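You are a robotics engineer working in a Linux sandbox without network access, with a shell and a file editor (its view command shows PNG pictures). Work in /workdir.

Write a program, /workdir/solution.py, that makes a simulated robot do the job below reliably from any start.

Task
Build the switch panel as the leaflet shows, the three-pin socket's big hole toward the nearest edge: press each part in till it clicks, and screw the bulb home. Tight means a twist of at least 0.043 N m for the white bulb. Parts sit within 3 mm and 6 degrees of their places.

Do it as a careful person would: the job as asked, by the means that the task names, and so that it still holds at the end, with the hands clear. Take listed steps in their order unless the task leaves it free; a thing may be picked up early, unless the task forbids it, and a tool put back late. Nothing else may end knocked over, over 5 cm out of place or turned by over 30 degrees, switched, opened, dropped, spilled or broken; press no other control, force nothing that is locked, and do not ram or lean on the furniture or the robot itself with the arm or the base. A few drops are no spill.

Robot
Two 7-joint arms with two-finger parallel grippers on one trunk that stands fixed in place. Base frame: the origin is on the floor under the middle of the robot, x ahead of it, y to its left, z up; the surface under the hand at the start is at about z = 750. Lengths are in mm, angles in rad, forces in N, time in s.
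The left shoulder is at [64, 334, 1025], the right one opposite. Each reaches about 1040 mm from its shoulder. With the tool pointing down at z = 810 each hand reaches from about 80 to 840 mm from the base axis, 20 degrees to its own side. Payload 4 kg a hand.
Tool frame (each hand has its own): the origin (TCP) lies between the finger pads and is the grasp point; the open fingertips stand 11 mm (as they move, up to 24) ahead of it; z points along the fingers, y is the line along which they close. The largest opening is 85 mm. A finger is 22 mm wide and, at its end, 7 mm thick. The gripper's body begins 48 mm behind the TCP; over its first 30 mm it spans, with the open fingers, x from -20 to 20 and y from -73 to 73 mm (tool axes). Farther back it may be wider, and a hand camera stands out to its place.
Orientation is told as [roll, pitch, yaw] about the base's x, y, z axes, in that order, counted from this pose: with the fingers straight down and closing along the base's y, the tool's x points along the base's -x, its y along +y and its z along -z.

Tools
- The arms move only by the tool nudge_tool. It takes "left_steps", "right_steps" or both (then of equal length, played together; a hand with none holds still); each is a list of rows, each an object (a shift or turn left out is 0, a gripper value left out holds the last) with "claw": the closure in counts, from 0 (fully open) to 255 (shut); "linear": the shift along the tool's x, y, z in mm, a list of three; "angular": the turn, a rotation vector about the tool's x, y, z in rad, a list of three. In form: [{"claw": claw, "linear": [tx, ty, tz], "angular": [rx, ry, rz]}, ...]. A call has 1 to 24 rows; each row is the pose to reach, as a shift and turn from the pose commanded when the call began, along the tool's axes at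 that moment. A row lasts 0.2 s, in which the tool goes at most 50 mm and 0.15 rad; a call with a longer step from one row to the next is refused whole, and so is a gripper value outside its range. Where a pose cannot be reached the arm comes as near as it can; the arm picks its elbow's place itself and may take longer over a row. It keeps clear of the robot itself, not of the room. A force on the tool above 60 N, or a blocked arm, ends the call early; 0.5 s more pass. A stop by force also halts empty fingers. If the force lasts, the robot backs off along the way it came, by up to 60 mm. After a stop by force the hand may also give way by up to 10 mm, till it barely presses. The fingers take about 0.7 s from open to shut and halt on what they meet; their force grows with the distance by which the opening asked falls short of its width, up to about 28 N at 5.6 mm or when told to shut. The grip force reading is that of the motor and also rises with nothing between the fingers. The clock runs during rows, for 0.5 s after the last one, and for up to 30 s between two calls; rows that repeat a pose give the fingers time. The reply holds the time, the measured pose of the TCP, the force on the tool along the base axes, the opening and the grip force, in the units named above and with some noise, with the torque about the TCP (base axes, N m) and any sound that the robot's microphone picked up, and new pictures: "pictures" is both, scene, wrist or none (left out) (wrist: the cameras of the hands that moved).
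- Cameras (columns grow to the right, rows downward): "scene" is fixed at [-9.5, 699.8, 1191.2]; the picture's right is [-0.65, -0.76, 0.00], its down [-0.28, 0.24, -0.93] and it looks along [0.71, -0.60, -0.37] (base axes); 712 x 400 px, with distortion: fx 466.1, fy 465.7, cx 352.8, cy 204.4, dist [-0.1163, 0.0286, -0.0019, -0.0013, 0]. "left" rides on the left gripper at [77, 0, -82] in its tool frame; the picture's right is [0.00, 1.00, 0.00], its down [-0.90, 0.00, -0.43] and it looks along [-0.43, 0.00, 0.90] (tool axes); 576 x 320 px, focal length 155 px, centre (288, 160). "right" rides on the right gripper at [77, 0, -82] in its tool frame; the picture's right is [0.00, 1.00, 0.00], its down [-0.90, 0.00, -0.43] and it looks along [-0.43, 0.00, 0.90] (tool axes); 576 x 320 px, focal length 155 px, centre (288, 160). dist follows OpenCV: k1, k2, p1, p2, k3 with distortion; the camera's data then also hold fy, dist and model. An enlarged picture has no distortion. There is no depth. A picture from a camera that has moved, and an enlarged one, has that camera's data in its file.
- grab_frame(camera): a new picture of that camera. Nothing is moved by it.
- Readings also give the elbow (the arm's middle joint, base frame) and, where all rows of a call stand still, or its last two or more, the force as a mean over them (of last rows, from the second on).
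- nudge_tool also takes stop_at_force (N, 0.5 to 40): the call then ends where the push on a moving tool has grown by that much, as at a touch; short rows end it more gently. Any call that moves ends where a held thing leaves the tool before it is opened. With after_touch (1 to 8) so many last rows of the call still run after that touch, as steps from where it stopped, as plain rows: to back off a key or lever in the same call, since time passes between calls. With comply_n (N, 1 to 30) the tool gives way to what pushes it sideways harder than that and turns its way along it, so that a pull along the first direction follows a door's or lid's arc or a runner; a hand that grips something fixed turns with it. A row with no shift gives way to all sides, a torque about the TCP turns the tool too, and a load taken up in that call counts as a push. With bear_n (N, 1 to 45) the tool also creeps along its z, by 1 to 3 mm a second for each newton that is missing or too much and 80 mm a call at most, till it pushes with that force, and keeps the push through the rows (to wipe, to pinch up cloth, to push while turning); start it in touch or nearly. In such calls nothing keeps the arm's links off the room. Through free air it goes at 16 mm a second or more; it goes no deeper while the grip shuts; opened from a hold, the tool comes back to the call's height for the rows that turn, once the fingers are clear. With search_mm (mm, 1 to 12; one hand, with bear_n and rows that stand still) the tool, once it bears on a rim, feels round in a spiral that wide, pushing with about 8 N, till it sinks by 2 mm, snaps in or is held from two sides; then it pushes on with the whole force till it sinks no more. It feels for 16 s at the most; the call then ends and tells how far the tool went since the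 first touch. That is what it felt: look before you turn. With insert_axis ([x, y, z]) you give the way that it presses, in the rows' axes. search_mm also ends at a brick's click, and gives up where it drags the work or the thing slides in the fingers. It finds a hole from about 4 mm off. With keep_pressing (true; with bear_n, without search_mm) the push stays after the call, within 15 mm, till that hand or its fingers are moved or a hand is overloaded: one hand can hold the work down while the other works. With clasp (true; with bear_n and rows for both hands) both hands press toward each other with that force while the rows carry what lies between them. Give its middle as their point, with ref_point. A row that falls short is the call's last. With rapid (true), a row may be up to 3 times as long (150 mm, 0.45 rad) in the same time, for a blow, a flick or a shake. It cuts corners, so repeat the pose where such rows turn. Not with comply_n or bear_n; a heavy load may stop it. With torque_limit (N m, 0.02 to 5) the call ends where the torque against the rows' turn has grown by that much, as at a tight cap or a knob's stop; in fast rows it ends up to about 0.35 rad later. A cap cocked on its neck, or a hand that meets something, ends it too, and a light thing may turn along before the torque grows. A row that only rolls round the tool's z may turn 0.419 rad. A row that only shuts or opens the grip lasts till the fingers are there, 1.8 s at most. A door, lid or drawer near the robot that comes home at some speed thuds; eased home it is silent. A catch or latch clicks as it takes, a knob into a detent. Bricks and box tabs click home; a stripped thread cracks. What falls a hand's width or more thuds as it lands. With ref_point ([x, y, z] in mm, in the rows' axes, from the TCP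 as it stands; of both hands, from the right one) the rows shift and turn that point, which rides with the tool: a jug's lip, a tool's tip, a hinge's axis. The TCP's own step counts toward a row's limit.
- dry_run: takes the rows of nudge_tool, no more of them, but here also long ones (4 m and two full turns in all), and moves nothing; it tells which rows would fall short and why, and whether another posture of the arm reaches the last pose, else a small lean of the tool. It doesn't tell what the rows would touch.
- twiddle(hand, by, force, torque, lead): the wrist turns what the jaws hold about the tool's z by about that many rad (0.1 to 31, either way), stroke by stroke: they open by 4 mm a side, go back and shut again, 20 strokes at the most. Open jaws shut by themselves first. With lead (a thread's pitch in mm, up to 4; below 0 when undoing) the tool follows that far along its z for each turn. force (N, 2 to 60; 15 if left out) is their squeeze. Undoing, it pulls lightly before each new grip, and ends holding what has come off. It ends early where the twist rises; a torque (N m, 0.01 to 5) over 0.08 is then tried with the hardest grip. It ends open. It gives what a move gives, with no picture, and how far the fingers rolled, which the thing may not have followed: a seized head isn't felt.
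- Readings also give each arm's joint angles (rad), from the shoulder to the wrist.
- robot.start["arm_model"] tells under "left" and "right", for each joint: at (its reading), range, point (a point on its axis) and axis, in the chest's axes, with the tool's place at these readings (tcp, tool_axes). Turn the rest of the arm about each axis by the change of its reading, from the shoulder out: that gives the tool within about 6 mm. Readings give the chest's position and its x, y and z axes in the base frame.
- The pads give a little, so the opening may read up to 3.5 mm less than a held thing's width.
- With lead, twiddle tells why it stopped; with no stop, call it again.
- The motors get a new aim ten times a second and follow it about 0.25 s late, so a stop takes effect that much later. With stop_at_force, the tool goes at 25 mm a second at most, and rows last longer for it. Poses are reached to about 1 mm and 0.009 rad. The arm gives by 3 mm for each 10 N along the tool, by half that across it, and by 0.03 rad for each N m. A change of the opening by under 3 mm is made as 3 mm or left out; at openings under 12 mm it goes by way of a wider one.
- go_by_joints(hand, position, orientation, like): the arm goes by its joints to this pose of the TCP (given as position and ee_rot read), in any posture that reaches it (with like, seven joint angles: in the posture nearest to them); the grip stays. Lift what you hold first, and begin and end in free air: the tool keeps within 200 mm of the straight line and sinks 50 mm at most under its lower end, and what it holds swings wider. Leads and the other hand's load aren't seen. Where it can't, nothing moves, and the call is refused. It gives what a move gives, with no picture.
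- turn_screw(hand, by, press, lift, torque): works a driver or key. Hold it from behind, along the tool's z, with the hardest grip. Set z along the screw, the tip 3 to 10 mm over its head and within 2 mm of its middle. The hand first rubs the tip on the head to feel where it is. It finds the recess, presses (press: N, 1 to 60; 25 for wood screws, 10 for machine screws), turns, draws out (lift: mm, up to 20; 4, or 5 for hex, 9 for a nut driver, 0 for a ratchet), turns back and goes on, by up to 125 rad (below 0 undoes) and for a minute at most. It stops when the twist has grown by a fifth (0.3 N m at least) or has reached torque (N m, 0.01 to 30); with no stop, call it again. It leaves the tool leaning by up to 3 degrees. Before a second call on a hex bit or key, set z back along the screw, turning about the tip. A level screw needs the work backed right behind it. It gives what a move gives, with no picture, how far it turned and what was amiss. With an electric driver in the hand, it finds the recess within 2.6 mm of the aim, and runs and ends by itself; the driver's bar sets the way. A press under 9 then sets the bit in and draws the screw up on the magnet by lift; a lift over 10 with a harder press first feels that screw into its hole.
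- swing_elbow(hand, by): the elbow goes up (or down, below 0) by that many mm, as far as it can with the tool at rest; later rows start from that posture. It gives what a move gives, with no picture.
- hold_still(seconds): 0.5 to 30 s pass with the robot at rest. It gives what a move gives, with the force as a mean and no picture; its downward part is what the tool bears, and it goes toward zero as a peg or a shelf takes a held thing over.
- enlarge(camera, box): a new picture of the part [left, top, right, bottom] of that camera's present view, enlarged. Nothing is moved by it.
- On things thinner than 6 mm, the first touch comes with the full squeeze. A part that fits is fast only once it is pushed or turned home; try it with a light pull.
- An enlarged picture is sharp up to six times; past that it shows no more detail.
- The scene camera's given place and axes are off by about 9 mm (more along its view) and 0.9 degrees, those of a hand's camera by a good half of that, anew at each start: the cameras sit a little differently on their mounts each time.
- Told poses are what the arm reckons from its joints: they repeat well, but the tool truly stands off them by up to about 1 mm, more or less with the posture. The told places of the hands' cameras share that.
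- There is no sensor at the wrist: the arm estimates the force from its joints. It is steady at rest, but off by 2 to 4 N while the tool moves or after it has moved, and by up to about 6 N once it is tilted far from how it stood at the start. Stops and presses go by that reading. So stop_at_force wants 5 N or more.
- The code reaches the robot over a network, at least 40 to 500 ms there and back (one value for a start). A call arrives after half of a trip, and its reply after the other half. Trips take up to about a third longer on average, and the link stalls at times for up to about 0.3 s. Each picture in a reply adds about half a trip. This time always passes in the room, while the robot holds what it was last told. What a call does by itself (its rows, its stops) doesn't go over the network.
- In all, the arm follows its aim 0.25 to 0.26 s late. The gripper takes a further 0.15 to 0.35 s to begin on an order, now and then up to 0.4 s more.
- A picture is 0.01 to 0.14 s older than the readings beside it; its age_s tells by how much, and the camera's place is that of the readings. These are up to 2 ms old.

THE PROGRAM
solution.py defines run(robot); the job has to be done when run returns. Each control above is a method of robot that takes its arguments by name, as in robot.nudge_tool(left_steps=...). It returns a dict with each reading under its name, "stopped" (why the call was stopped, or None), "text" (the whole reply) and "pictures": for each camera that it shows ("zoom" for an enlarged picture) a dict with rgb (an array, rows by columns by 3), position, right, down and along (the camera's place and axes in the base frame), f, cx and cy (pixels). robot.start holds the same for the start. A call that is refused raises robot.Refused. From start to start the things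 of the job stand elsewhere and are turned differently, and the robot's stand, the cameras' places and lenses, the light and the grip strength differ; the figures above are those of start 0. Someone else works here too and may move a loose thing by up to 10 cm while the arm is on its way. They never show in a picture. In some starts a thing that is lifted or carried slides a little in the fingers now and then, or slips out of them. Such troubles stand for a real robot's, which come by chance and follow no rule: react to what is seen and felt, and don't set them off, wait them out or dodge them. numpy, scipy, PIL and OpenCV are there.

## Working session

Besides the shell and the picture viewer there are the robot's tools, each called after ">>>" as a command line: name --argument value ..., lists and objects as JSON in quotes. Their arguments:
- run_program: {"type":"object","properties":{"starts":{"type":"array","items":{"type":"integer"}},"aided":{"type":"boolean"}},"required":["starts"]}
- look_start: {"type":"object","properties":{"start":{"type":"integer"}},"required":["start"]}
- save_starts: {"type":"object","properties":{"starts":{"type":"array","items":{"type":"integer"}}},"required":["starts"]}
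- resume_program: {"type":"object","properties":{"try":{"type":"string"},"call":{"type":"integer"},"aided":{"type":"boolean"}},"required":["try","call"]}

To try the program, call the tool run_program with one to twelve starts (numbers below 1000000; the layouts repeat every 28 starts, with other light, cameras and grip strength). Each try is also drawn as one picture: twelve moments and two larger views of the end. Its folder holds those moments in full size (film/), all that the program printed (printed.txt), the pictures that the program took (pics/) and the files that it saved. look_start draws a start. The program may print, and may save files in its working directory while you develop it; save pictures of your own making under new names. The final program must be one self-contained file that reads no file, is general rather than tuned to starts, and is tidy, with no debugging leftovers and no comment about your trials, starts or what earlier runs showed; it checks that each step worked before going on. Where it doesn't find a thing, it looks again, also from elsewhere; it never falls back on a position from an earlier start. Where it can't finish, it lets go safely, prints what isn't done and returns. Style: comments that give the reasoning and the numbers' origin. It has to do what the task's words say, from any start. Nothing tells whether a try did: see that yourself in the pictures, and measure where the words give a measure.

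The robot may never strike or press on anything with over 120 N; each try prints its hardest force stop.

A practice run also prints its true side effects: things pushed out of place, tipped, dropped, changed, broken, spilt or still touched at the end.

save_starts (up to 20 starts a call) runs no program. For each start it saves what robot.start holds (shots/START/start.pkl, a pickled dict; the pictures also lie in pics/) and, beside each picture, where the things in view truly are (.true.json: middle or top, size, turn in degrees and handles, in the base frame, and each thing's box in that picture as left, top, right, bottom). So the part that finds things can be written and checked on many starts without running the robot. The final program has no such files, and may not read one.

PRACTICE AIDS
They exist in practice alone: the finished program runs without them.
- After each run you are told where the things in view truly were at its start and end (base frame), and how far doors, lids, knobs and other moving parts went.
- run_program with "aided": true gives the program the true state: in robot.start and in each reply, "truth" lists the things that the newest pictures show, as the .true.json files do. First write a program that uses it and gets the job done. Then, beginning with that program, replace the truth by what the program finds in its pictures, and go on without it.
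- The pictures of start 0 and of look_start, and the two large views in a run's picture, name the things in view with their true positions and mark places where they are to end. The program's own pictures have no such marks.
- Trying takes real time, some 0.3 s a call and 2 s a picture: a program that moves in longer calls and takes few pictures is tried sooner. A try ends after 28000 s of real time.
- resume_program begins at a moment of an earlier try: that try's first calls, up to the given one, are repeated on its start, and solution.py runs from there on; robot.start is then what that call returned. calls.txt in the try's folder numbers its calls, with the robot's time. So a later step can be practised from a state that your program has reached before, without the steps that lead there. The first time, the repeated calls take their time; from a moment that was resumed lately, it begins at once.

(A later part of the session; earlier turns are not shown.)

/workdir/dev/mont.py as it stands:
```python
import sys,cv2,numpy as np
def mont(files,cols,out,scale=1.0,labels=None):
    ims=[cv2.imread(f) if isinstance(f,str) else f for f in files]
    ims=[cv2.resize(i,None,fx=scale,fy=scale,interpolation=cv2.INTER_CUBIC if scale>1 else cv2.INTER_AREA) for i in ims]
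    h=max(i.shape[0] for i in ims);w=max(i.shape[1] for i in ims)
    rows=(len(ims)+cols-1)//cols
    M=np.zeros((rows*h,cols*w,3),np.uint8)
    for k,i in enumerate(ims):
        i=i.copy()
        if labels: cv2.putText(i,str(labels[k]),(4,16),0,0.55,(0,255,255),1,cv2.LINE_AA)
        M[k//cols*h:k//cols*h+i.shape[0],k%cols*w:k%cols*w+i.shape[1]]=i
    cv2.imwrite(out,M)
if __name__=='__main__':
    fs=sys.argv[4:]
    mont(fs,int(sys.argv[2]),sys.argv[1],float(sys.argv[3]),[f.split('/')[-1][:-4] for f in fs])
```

>>> run_program --starts '[19]'

```text
start 19: the program ran to its end; ended at 194 s after 120 calls; force stops 0; side effects: none; picture: runs/008_start19/film.png
truly, at the start (base frame, mm): switch panel box middle [484.0, -16.0, 777.0], turned 74.0 degrees; white switch middle [717.0, -44.0, 762.0], turned 40.0 degrees; white switch middle [694.0, 309.0, 762.0], turned -153.0 degrees; white switch middle [659.0, 422.0, 762.0], turned 79.0 degrees; white switch middle [885.0, 284.0, 762.0], turned 142.0 degrees; white switch middle [682.0, 127.0, 762.0], turned -78.0 degrees; white switch middle [517.0, 325.0, 762.0], turned -47.0 degrees; porcelain fuse middle [683.0, 36.0, 762.0], turned -141.0 degrees; porcelain fuse middle [537.0, 223.0, 762.0], turned 152.0 degrees; porcelain fuse middle [784.0, 150.0, 762.0], turned -147.0 degrees; red indicator middle [821.0, -350.0, 762.0], turned -32.0 degrees; two-pin socket middle [409.0, -379.0, 762.0], turned 13.0 degrees; three-pin socket middle [636.0, -337.0, 762.0], turned 38.0 degrees; fan regulator middle [690.0, -152.0, 767.0], turned -154.0 degrees; batten holder middle [929.0, -410.0, 772.0], turned 23.0 degrees; blue knob middle [521.0, -272.0, 758.0], turned 140.0 degrees
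truly, at the end (base frame, mm): switch panel box middle [484.0, -16.0, 777.0], turned 74.0 degrees; white switch middle [717.0, -44.0, 762.0], turned 40.0 degrees; white switch middle [694.0, 309.0, 762.0], turned -153.0 degrees; white switch middle [659.0, 422.0, 762.0], turned 79.0 degrees; white switch middle [885.0, 284.0, 762.0], turned 142.0 degrees; white switch middle [682.0, 127.0, 762.0], turned -78.0 degrees; white switch middle [517.0, -70.0, 804.0], turned -107.0 degrees; porcelain fuse middle [683.0, 36.0, 762.0], turned -141.0 degrees; porcelain fuse middle [427.0, -65.0, 811.0], turned -106.0 degrees; porcelain fuse middle [784.0, 150.0, 762.0], turned -147.0 degrees; red indicator middle [821.0, -350.0, 762.0], turned -32.0 degrees; two-pin socket middle [409.0, -379.0, 762.0], turned 13.0 degrees; three-pin socket middle [636.0, -337.0, 762.0], turned 38.0 degrees; fan regulator middle [690.0, -152.0, 767.0], turned -154.0 degrees; batten holder middle [929.0, -410.0, 772.0], turned 23.0 degrees; blue knob middle [521.0, -272.0, 758.0], turned 140.0 degrees
t 160.9 [426.7 -65.  830.1] F [-2.7, 1.4, 4.9] M [0.37, 0.28, 0.07] w 60.0 37.8  
       [-0.18  0.77  5.78  6.81  3.47  0.55]
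in t 162.2 [426.7 -65.  829.6] F [-3.4, 2.0, 7.5] M [0.38, 0.31, 0.06] w 60.0 38.0  
       [-0.18  0.77  5.28  4.89  4.01  0.54]
in t 163.5 [427.1 -65.  828.9] F [-3.8, 3.2, 9.8] M [0.35, 0.37, 0.09] w 60.0 37.4  
       [0.22 0.77 4.58 4.89 4.01 0.54]
in t 164.8 [427.3 -64.9 828.3] F [-4.4, 3.7, 12.4] M [0.39, 0.37, 0.07] w 60.0 37.8  
       [0.42 0.87 3.98 4.89 4.01 0.54]
in t 166.1 [427.1 -64.9 827.5] F [-6.0, 4.5, 14.8] M [0.34, 0.26, 0.06] w 60.0 38.2  
       [0.22 0.87 3.18 3.92 4.28 0.54]
in t 167.3 [427.1 -65.  824.2] F [-5.5, 4.5, 12.4] M [0.26, 0.46, 0.04] w 60.0 37.8  ['heard: snap']
       [ 0.22  0.77 -0.12  2.    4.82  0.53]
in t 168.6 [427.1 -64.9 824.2] F [-6.6, 5.2, 16.0] M [0.27, 0.54, -0.04] w 60.0 37.3  
       [ 0.22  0.87 -0.12  0.07  5.36  0.53]
open t 170.8 [427.1 -64.9 824.2] F [-0.7, -0.6, -1.0] M [0.21, 0.13, 0.03] w 70.8 0.0  
  locate fuse 0.96 [427.63 -65.04 803.61] [ 0.35  0.1  -0.78  0.28  0.05  0.13]
press t 176.9 [427.2 -65.7 855.3] F [-0.9, -1.6, -0.7] M [0.28, 0.03, -0.12] w 0.0 20.9  
       [-0.47 -0.25  3.71 -0.52  1.23 -3.73]
press t 178.2 [427.3 -65.7 853.3] F [-0.9, -0.2, -0.1] M [0.07, 0.02, -0.09] w 0.0 21.2  
       [-0.37 -0.25  1.71 -0.52  1.23 -3.73]
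press t 179.5 [427.5 -66.  852.2] F [-2.0, 0.7, 2.7] M [-0.04, -0.14, -0.1] w 0.0 27.9  
       [-0.17 -0.55  0.61 -0.52  1.23 -3.73]
press t 180.8 [427.5 -66.  852.2] F [-2.5, 1.1, 5.1] M [-0.01, -0.13, -0.08] w 0.0 27.9  
       [-0.17 -0.55  0.61 -0.52  1.23 -3.73]
press t 182.1 [427.5 -66.  852.1] F [-3.2, 1.9, 8.6] M [0.01, -0.11, -0.1] w 0.0 27.8  
       [-0.17 -0.55  0.51 -2.44  1.77 -3.73]
press t 183.4 [427.5 -66.  852.1] F [-4.2, 2.6, 12.3] M [0.04, -0.11, -0.08] w 0.0 28.2  
       [-0.17 -0.55  0.51 -2.44  1.77 -3.73]
press t 184.7 [427.4 -66.  852. ] F [-5.2, 3.4, 15.6] M [0.06, -0.09, -0.09] w 0.0 27.8  
       [-0.27 -0.55  0.41 -2.44  1.77 -3.73]
press t 186.0 [427.4 -66.  852. ] F [-5.9, 4.0, 19.3] M [0.1, -0.07, -0.11] w 0.0 27.4  
       [-0.27 -0.55  0.41 -2.98 -0.15 -3.73]
press t 187.2 [427.4 -66.  851.9] F [-6.8, 4.7, 22.8] M [0.13, -0.06, -0.1] w 0.0 28.2  
       [-0.27 -0.55  0.31 -2.98 -0.15 -3.73]
press t 188.5 [427.4 -66.  851.9] F [-7.7, 5.5, 26.4] M [0.17, -0.03, -0.1] w 0.0 27.8  
       [-0.27 -0.55  0.31 -2.98 -0.15 -3.73]
  locate fuse 1.0 [427.65 -65.54 804.03] [-0.13 -0.05 -0.35 -0.28 -0.43 -0.15]
```

```bash
cd /workdir; d=$(ls -d runs/* | tail -1); cat $d/printed.txt | cut -c1-220; python3 dev/mont.py view/a.png 4 0.85 $d/ov*.png
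```

```text
 goj right dq 0.81 off [ 0.07  0.04  0.05 -0.03  0.04  0.01 -0.01] [ 0.4 -0.3 -0.1  3.   3.   2. ] None 2.7 1.7
cam side [-0.5   0.   -0.87] tool [ 0.22 -0.24 -0.95]
 goj left dq 2.06 off [-0.03 -0.02 -0.03  0.01  0.02  0.02 -0.01] [-0.43  0.03 -0.24 -0.65 -3.2   1.49] None 8.1 4.7
  locate switch 0.96 [515.95 324.98 761.18] [ 0.43 -0.08  0.52 -0.02  0.13  0.01]
at t 14.1 [509.8 331.2 776.2] F [0.6, -2.4, -3.5] M [0.33, 0.03, -0.06] w 73.2 0.1  
[-0.14 -0.19  0.31 -1.97 -7.09  5.83]
shut t 16.1 [509.6 331.4 776.2] F [0.7, -2.3, -3.8] M [0.3, 0.02, -0.09] w 56.9 37.2  
lift t 17.6 [509.9 331.2 836.1] F [0.3, -1.2, -5.0] M [0.15, -0.1, 0.05] w 56.9 37.5  
  inhand switch 0.6 [-0.26 -0.59 -0.02] [-0.04 -0.89  0.07]
strain [0.]
 goj left dq 2.14 off [-0.02 -0.01 -0.02  0.01 -0.01 -0.    0.02] [-0.24 -0.25 -0.6   2.26 -2.15 -0.58] None 14.4 15.4
  inhand switch 0.78 [ 0.09 -0.15 -0.01] [-0.02  0.38 -0.08]
above t 36.9 [608.7 517.4 792.5] F [-2.8, -2.1, 14.5] M [-0.08, -0.63, 0.21] w 56.9 37.3  
[  1.4    0.5   14.8   -3.02 -25.5    0.15]
touch t 38.6 [609.7 517.2 792.9] F [1.4, -0.9, -2.3] M [0.03, -0.5, 0.07] w 56.9 37.6 stopped in row 5 (left hand): the force on the tool changed by as much as was asked; the commanded pose now lies on the row's line, as
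[  2.4    0.3   15.2   -2.39 -30.47  -0.74]
open t 39.9 [609.3 517.4 791.8] F [-0.9, -1.2, -3.9] M [0.16, -0.73, 0.15] w 72.0 0.1  
  locate switch 0.15 [622.16 520.63 766.05] [ 2.24  0.19  0.05  0.03 -0.02 -4.4 ]
 goj left dq 2.19 off [ 0.01 -0.01  0.02  0.01 -0.   -0.01  0.01] [ 0.06 -0.09  0.48  1.21  2.5   3.16] None 7.2 4.7
  locate switch 0.15 [619.78 520.77 766.01] [-2.35  0.43 -0.04  0.    0.02  0.24]
at t 53.0 [620.  520.4 786.8] F [-2.3, -1.6, -1.8] M [0.26, -0.29, 0.03] w 72.0 0.1  
[ 0.22 -0.36  0.01 -2.53 -0.4  -0.01]
shut t 54.5 [620.7 520.6 789. ] F [-3.2, -1.9, 1.0] M [0.06, -0.38, -0.05] w 36.0 38.4  
lift t 56.0 [620.4 520.4 846.6] F [-0.9, 0.4, -1.1] M [-0.03, 0.05, -0.02] w 36.0 37.8  
  inhand switch 0.0 [-0.08 -0.   -0.08] [0.  0.1 0. ]
REFUSED it found no way there; nothing moved [ 0.    0.83  0.72  1.12  2.62 -1.36  0.53] [ 0.59  0.82 -0.23  1.11  0.18  1.23  1.04]
  inhand switch 0.01 [-0.08 -0.01 -0.08] [ 0.    0.13 -0.  ]
  panel 0.86 [-0.18 -1.26 -0.37  0.02 -0.02  0.01]
  tool vs cam [-0.13  0.03  0.16]
[-0.18  1.11 17.65 -1.26  4.72  6.25]
in t 64.9 [522.8 -51.5 830.9] F [-1.0, -2.0, 0.0] M [0.39, 0.12, 0.1] w 36.0 37.7  
       [ 0.02  0.91 16.45 -1.8   2.79  6.24]
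in t 66.2 [523.1 -51.6 830.8] F [-2.1, -1.3, 3.9] M [0.32, 0.06, 0.1] w 36.0 37.8  
       [ 0.32  0.81 16.35 -6.72  0.    6.22]
in t 67.5 [523.1 -51.6 830.7] F [-3.0, -0.6, 5.9] M [0.32, 0.11, 0.11] w 36.0 37.8  
       [ 0.32  0.81 16.25 -6.19  1.93  6.22]
in t 68.8 [523.  -51.5 830.7] F [-4.1, 0.2, 8.9] M [0.3, 0.12, 0.1] w 36.0 38.1  
       [ 0.22  0.91 16.25 -6.72  0.    6.22]
in t 70.1 [523.  -51.5 830.6] F [-5.1, 1.0, 12.1] M [0.28, 0.12, 0.1] w 36.0 37.5  
       [ 0.22  0.91 16.15 -8.65  0.53  6.22]
in t 71.4 [523.  -51.4 830.6] F [-4.8, 1.5, 13.6] M [0.3, 0.19, 0.12] w 36.0 37.4  
       [  0.22   1.01  16.15 -11.54   1.33   6.22]
in t 72.7 [523.  -51.4 830.5] F [-8.0, 2.4, 19.3] M [0.2, 0.15, 0.07] w 36.0 38.1  
       [  0.22   1.01  16.05 -11.54   1.33   6.22]
in t 74.0 [523.  -51.5 830.5] F [-6.8, 2.7, 20.2] M [0.28, 0.39, 0.1] w 36.0 38.1  
       [  0.22   0.91  16.05 -12.93   3.81   4.22]
in t 75.3 [523.  -51.4 830.4] F [-8.5, 3.6, 24.4] M [0.24, 0.39, 0.05] w 36.0 38.3  
       [  0.22   1.01  15.95 -14.86   4.34   4.22]
in t 76.6 [523.  -51.4 830.4] F [-9.7, 4.4, 27.6] M [0.25, 0.38, 0.03] w 36.0 38.1  
       [  0.22   1.01  15.95 -14.86   4.34   4.22]
open t 78.4 [523.7 -52.  830.2] F [-2.2, -0.6, 0.1] M [0.12, -0.15, 0.12] w 67.9 0.1  
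  locate switch 0.0 [522.03 -53.44 791.03] [-0.56  0.18 -0.58 -0.13 -0.2   0.25]
press t 84.5 [522.  -52.5 835.7] F [-1.8, -2.0, 1.7] M [0.48, 0.05, 0.08] w 0.0 27.9  
       [-0.37  0.46  5.88 -0.37 -0.19 -3.78]
press t 85.8 [522.  -52.5 835.7] F [-2.8, -1.3, 4.8] M [0.48, 0.1, 0.06] w 0.0 27.3  
       [-0.37  0.46  5.88 -2.3   0.35 -3.78]
press t 87.1 [522.  -52.5 835.6] F [-3.8, -0.6, 8.0] M [0.46, 0.13, 0.07] w 0.0 27.8  
       [-0.37  0.46  5.78 -3.26  0.62 -2.78]
press t 88.4 [522.1 -52.5 835.6] F [-4.7, 0.1, 11.2] M [0.43, 0.16, 0.04] w 0.0 28.0  
       [-0.27  0.46  5.78 -5.19  1.16 -2.78]
press t 89.7 [522.1 -52.4 835.6] F [-5.7, 0.8, 14.2] M [0.42, 0.2, 0.04] w 0.0 27.7  
       [-0.27  0.56  5.78 -7.11  1.7  -3.78]
press t 91.0 [522.2 -52.4 835.5] F [-6.7, 1.5, 17.3] M [0.41, 0.22, 0.04] w 0.0 28.1  
       [-0.17  0.56  5.68 -9.58  0.33 -5.77]
press t 92.3 [522.3 -52.4 835.5] F [-7.7, 2.2, 20.5] M [0.39, 0.28, 0.04] w 0.0 27.7  
       [ -0.07   0.56   5.68 -11.5    0.87  -5.77]
press t 93.6 [522.4 -52.4 835.4] F [-8.7, 2.9, 23.7] M [0.38, 0.3, 0.03] w 0.0 27.9  
       [  0.03   0.56   5.58 -11.5    0.87  -5.77]
press t 94.9 [522.5 -52.4 835.4] F [-9.5, 3.6, 26.8] M [0.37, 0.33, 0.01] w 0.0 27.1  
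       [  0.13   0.56   5.58 -12.46   1.14  -5.77]
press t 96.2 [522.5 -52.4 835.4] F [-9.9, 5.1, 29.8] M [0.36, 0.35, -0.03] w 0.0 27.9  
       [  0.13   0.56   5.58 -13.01  -0.78  -5.75]
  locate switch 0.0 [522.39 -52.94 791.65] [ 0.02 -0.02  0.04 -0.01  0.01  0.05]
cam side [-0.42  0.   -0.91] tool [ 0.37 -0.2  -0.91]
 goj left dq 3.23 off [-0.03 -0.06 -0.05  0.02  0.05  0.05 -0.03] [ 0.02 -0.31  0.34 -3.84  2.43  3.84] None 10.1 9.1
  locate fuse 0.96 [542.16 219.75 761.25] [ 0.75 -0.2   0.15  0.01  0.21 -0.02]
at t 114.5 [532.8 224.  773.9] F [-1.4, -1.9, -1.9] M [0.18, -0.07, 0.07] w 76.8 0.1  
[-0.11 -0.74 -0.09 -1.64 -2.43 -8.94]
shut t 116.3 [532.6 224.3 774. ] F [-1.9, -1.9, -1.9] M [0.19, -0.13, 0.08] w 60.0 37.7  
lift t 117.8 [533.  224.2 834.1] F [0.9, -0.5, -5.3] M [-0.08, -0.14, 0.07] w 60.0 37.5  
  inhand fuse 0.72 [-0.34 -0.52  0.38] [-0.1   1.91 -0.  ]
strain [0.]
REFUSED it found no way there; nothing moved [ 0.83  0.41  0.96  2.03  2.18 -0.68  1.24] [ 0.59  0.74  0.26  2.19 -1.45 -0.88  0.24]
  inhand fuse 0.98 [-0.66 -0.64  0.61] [-0.05 -1.07  0.05]
above t 125.8 [552.2 410.2 776.6] F [-2.0, -1.3, -0.8] M [0.03, -0.1, 0.11] w 60.0 37.7  
[-0.2   0.87  3.56  7.82  2.92  3.71]
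touch t 128.4 [552.2 410.1 771.5] F [-0.8, -2.7, -0.5] M [0.08, -0.1, 0.35] w 60.0 37.5 stopped in row 8 (left hand): the force on the tool changed by as much as was asked; the commanded pose now lies on the row's line, 
[-0.2   0.77 -1.54  7.25 -5.6   3.32]
open t 129.7 [552.2 410.1 771.5] F [-0.7, -2.7, -0.9] M [0.07, -0.06, 0.36] w 73.9 0.1  
  locate fuse 0.94 [559.18 419.22 760.28] [-1.11  0.16 -0.72 -0.05 -0.06  0.46]
 goj left dq 2.33 off [ 0.02 -0.01  0.03  0.02 -0.   -0.01  0.01] [ 0.13  0.09 -0.18  1.61  3.75 -1.  ] None 7.5 6.0
  locate fuse 1.0 [560.18 419.05 759.51] [ 0.48 -0.89 -0.77  0.06 -0.37  0.12]
at t 143.6 [560.2 418.4 779.3] F [-0.5, -2.0, 1.3] M [0.3, 0.17, 0.03] w 76.8 0.1  
[ 0.12 -0.54 -0.31 -2.86 -2.88 -3.18]
shut t 145.6 [560.4 418.3 780.1] F [-0.7, -1.9, 0.2] M [0.29, 0.16, 0.04] w 60.0 38.2  
lift t 147.1 [560.6 418.7 839.7] F [1.9, 0.2, -2.4] M [0.02, 0.44, -0.2] w 60.0 37.6  
  inhand fuse 0.91 [-0.11 -1.05 -0.67] [-0.14  0.28  0.1 ]
REFUSED it found no way there; nothing moved [ 0.31  0.68  0.84  1.51  2.62 -1.18 -0.3 ] [ 0.54  0.71 -0.52  1.39  0.37  1.14  0.74]
  inhand fuse 0.59 [-0.01 -0.2   0.02] [ 0.03  0.07 -0.05]
  panel 0.85 [-0.62 -1.36 -0.6   0.05 -0.05  0.01]
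  tool vs cam [-0.51  0.75 -0.  ]
[ 0.22  0.17 13.08  4.35  2.08  0.52]
in t 155.7 [427.2 -65.8 835.2] F [-0.6, -1.6, -0.2] M [0.24, 0.01, -0.02] w 60.0 37.4  
       [ 0.32 -0.03 10.88  4.35  2.08  0.52]
in t 156.9 [427.  -65.5 834.3] F [-2.0, 0.1, 2.9] M [0.28, 0.23, 0.04] w 60.0 37.7  
       [0.12 0.27 9.98 4.34 2.08 1.52]
in t 158.2 [427.1 -65.5 834.2] F [-2.4, 0.9, 4.8] M [0.3, 0.25, 0.06] w 60.0 37.8  
       [0.22 0.27 9.88 4.88 4.01 1.54]
in t 159.6 [427.1 -65.2 831.8] F [-2.6, 1.7, 4.4] M [0.34, 0.24, 0.04] w 60.0 38.3  
       [0.22 0.57 7.48 6.81 3.47 0.55]
in t 160.9 [426.7 -65.  830.1] F [-2.7, 1.4, 4.9] M [0.37, 0.28, 0.07] w 60.0 37.8  
       [-0.18  0.77  5.78  6.81  3.47  0.55]
in t 162.2 [426.7 -65.  829.6] F [-3.4, 2.0, 7.5] M [0.38, 0.31, 0.06] w 60.0 38.0  
       [-0.18  0.77  5.28  4.89  4.01  0.54]
in t 163.5 [427.1 -65.  828.9] F [-3.8, 3.2, 9.8] M [0.35, 0.37, 0.09] w 60.0 37.4  
       [0.22 0.77 4.58 4.89 4.01 0.54]
in t 164.8 [427.3 -64.9 828.3] F [-4.4, 3.7, 12.4] M [0.39, 0.37, 0.07] w 60.0 37.8  
       [0.42 0.87 3.98 4.89 4.01 0.54]
in t 166.1 [427.1 -64.9 827.5] F [-6.0, 4.5, 14.8] M [0.34, 0.26, 0.06] w 60.0 38.2  
       [0.22 0.87 3.18 3.92 4.28 0.54]
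in t 167.3 [427.1 -65.  824.2] F [-5.5, 4.5, 12.4] M [0.26, 0.46, 0.04] w 60.0 37.8  ['heard: snap']
       [ 0.22  0.77 -0.12  2.    4.82  0.53]
in t 168.6 [427.1 -64.9 824.2] F [-6.6, 5.2, 16.0] M [0.27, 0.54, -0.04] w 60.0 37.3  
       [ 0.22  0.87 -0.12  0.07  5.36  0.53]
open t 170.8 [427.1 -64.9 824.2] F [-0.7, -0.6, -1.0] M [0.21, 0.13, 0.03] w 70.8 0.0  
  locate fuse 0.96 [427.63 -65.04 803.61] [ 0.35  0.1  -0.78  0.28  0.05  0.13]
press t 176.9 [427.2 -65.7 855.3] F [-0.9, -1.6, -0.7] M [0.28, 0.03, -0.12] w 0.0 20.9  
       [-0.47 -0.25  3.71 -0.52  1.23 -3.73]
press t 178.2 [427.3 -65.7 853.3] F [-0.9, -0.2, -0.1] M [0.07, 0.02, -0.09] w 0.0 21.2  
       [-0.37 -0.25  1.71 -0.52  1.23 -3.73]
press t 179.5 [427.5 -66.  852.2] F [-2.0, 0.7, 2.7] M [-0.04, -0.14, -0.1] w 0.0 27.9  
       [-0.17 -0.55  0.61 -0.52  1.23 -3.73]
press t 180.8 [427.5 -66.  852.2] F [-2.5, 1.1, 5.1] M [-0.01, -0.13, -0.08] w 0.0 27.9  
       [-0.17 -0.55  0.61 -0.52  1.23 -3.73]
press t 182.1 [427.5 -66.  852.1] F [-3.2, 1.9, 8.6] M [0.01, -0.11, -0.1] w 0.0 27.8  
       [-0.17 -0.55  0.51 -2.44  1.77 -3.73]
press t 183.4 [427.5 -66.  852.1] F [-4.2, 2.6, 12.3] M [0.04, -0.11, -0.08] w 0.0 28.2  
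       [-0.17 -0.55  0.51 -2.44  1.77 -3.73]
press t 184.7 [427.4 -66.  852. ] F [-5.2, 3.4, 15.6] M [0.06, -0.09, -0.09] w 0.0 27.8  
       [-0.27 -0.55  0.41 -2.44  1.77 -3.73]
press t 186.0 [427.4 -66.  852. ] F [-5.9, 4.0, 19.3] M [0.1, -0.07, -0.11] w 0.0 27.4  
       [-0.27 -0.55  0.41 -2.98 -0.15 -3.73]
press t 187.2 [427.4 -66.  851.9] F [-6.8, 4.7, 22.8] M [0.13, -0.06, -0.1] w 0.0 28.2  
       [-0.27 -0.55  0.31 -2.98 -0.15 -3.73]
press t 188.5 [427.4 -66.  851.9] F [-7.7, 5.5, 26.4] M [0.17, -0.03, -0.1] w 0.0 27.8  
       [-0.27 -0.55  0.31 -2.98 -0.15 -3.73]
  locate fuse 1.0 [427.65 -65.54 804.03] [-0.13 -0.05 -0.35 -0.28 -0.43 -0.15]
```

```bash
cd /workdir && ls -la . src dev runs && wc -l src/* dev/*.py
```

```text
.:
total 72
drwxr-xr-x  9 agent agent  4096 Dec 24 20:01 .
drwxr-xr-x 22 root  root   4096 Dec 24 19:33 ..
drwxr-xr-x  2 agent agent  4096 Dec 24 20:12 dev
drwxr-xr-x  2 agent agent  4096 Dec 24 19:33 pics
drwxr-xr-x  8 agent agent  4096 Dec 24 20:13 runs
drwxr-xr-x 30 agent agent  4096 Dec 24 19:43 shots
-rw-r--r--  1 agent agent 35460 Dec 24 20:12 solution.py
drwxr-xr-x  2 agent agent  4096 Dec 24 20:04 src
drwxr-xr-x  3 agent agent  4096 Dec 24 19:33 start0
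drwxr-xr-x  2 agent agent  4096 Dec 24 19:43 view

dev:
total 36340
drwxr-xr-x 2 agent agent     4096 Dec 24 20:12 .
drwxr-xr-x 9 agent agent     4096 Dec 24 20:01 ..
-rw-r--r-- 1 agent agent     2371 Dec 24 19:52 base.py
-rw-r--r-- 1 agent agent     2437 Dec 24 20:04 e1.py
-rw-r--r-- 1 agent agent     2574 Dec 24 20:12 e2.py
-rw-r--r-- 1 agent agent     2096 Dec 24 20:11 g19.pkl
-rw-r--r-- 1 agent agent      642 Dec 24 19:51 k.py
-rw-r--r-- 1 agent agent 22693294 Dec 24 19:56 log19.pkl
-rw-r--r-- 1 agent agent 14391200 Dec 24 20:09 log19b.pkl
-rw-r--r-- 1 agent agent      460 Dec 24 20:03 m1.py
-rw-r--r-- 1 agent agent     1044 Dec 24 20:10 m2.py
-rw-r--r-- 1 agent agent     1524 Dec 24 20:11 m3.py
-rw-r--r-- 1 agent agent      777 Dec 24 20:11 m4.py
-rw-r--r-- 1 agent agent     3939 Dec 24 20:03 meas.py
-rw-r--r-- 1 agent agent      112 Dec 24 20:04 mk.sh
-rw-r--r-- 1 agent agent      782 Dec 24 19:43 mont.py
-rw-r--r-- 1 agent agent      971 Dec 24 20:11 mount19.pkl
-rw-r--r-- 1 agent agent      736 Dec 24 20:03 pal0.py
-rw-r--r-- 1 agent agent     3749 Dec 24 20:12 pm.py
-rw-r--r-- 1 agent agent     1335 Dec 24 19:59 rect.py
-rw-r--r-- 1 agent agent      396 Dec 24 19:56 show.py
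-rw-r--r-- 1 agent agent      695 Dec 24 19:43 summ.py
-rw-r--r-- 1 agent agent    27611 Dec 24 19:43 summ.txt
-rw-r--r-- 1 agent agent      909 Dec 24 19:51 summ2.py
-rw-r--r-- 1 agent agent     6154 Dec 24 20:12 xb.py

runs:
total 32
drwxr-xr-x 8 agent agent 4096 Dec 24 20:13 .
drwxr-xr-x 9 agent agent 4096 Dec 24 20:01 ..
drwxr-xr-x 4 agent agent 4096 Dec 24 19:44 003_start0
drwxr-xr-x 4 agent agent 4096 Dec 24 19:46 004_start0
drwxr-xr-x 4 agent agent 4096 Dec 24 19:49 005_start0
drwxr-xr-x 4 agent agent 4096 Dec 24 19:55 006_start19
drwxr-xr-x 4 agent agent 4096 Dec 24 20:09 007_start19
drwxr-xr-x 4 agent agent 4096 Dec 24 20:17 008_start19

src:
total 36
drwxr-xr-x 2 agent agent  4096 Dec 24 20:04 .
drwxr-xr-x 9 agent agent  4096 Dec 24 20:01 ..
-rw-r--r-- 1 agent agent  6352 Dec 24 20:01 10_geom.py
-rw-r--r-- 1 agent agent 10371 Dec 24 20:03 30_vision.py
-rw-r--r-- 1 agent agent  5524 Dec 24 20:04 40_kin.py
  163 src/10_geom.py
  195 src/30_vision.py
   95 src/40_kin.py
   48 dev/base.py
   39 dev/e1.py
   48 dev/e2.py
   15 dev/k.py
   10 dev/m1.py
   18 dev/m2.py
   20 dev/m3.py
   12 dev/m4.py
   69 dev/meas.py
   15 dev/mont.py
    8 dev/pal0.py
   44 dev/pm.py
   23 dev/rect.py
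    6 dev/show.py
   10 dev/summ.py
   18 dev/summ2.py
  103 dev/xb.py
  959 total
```

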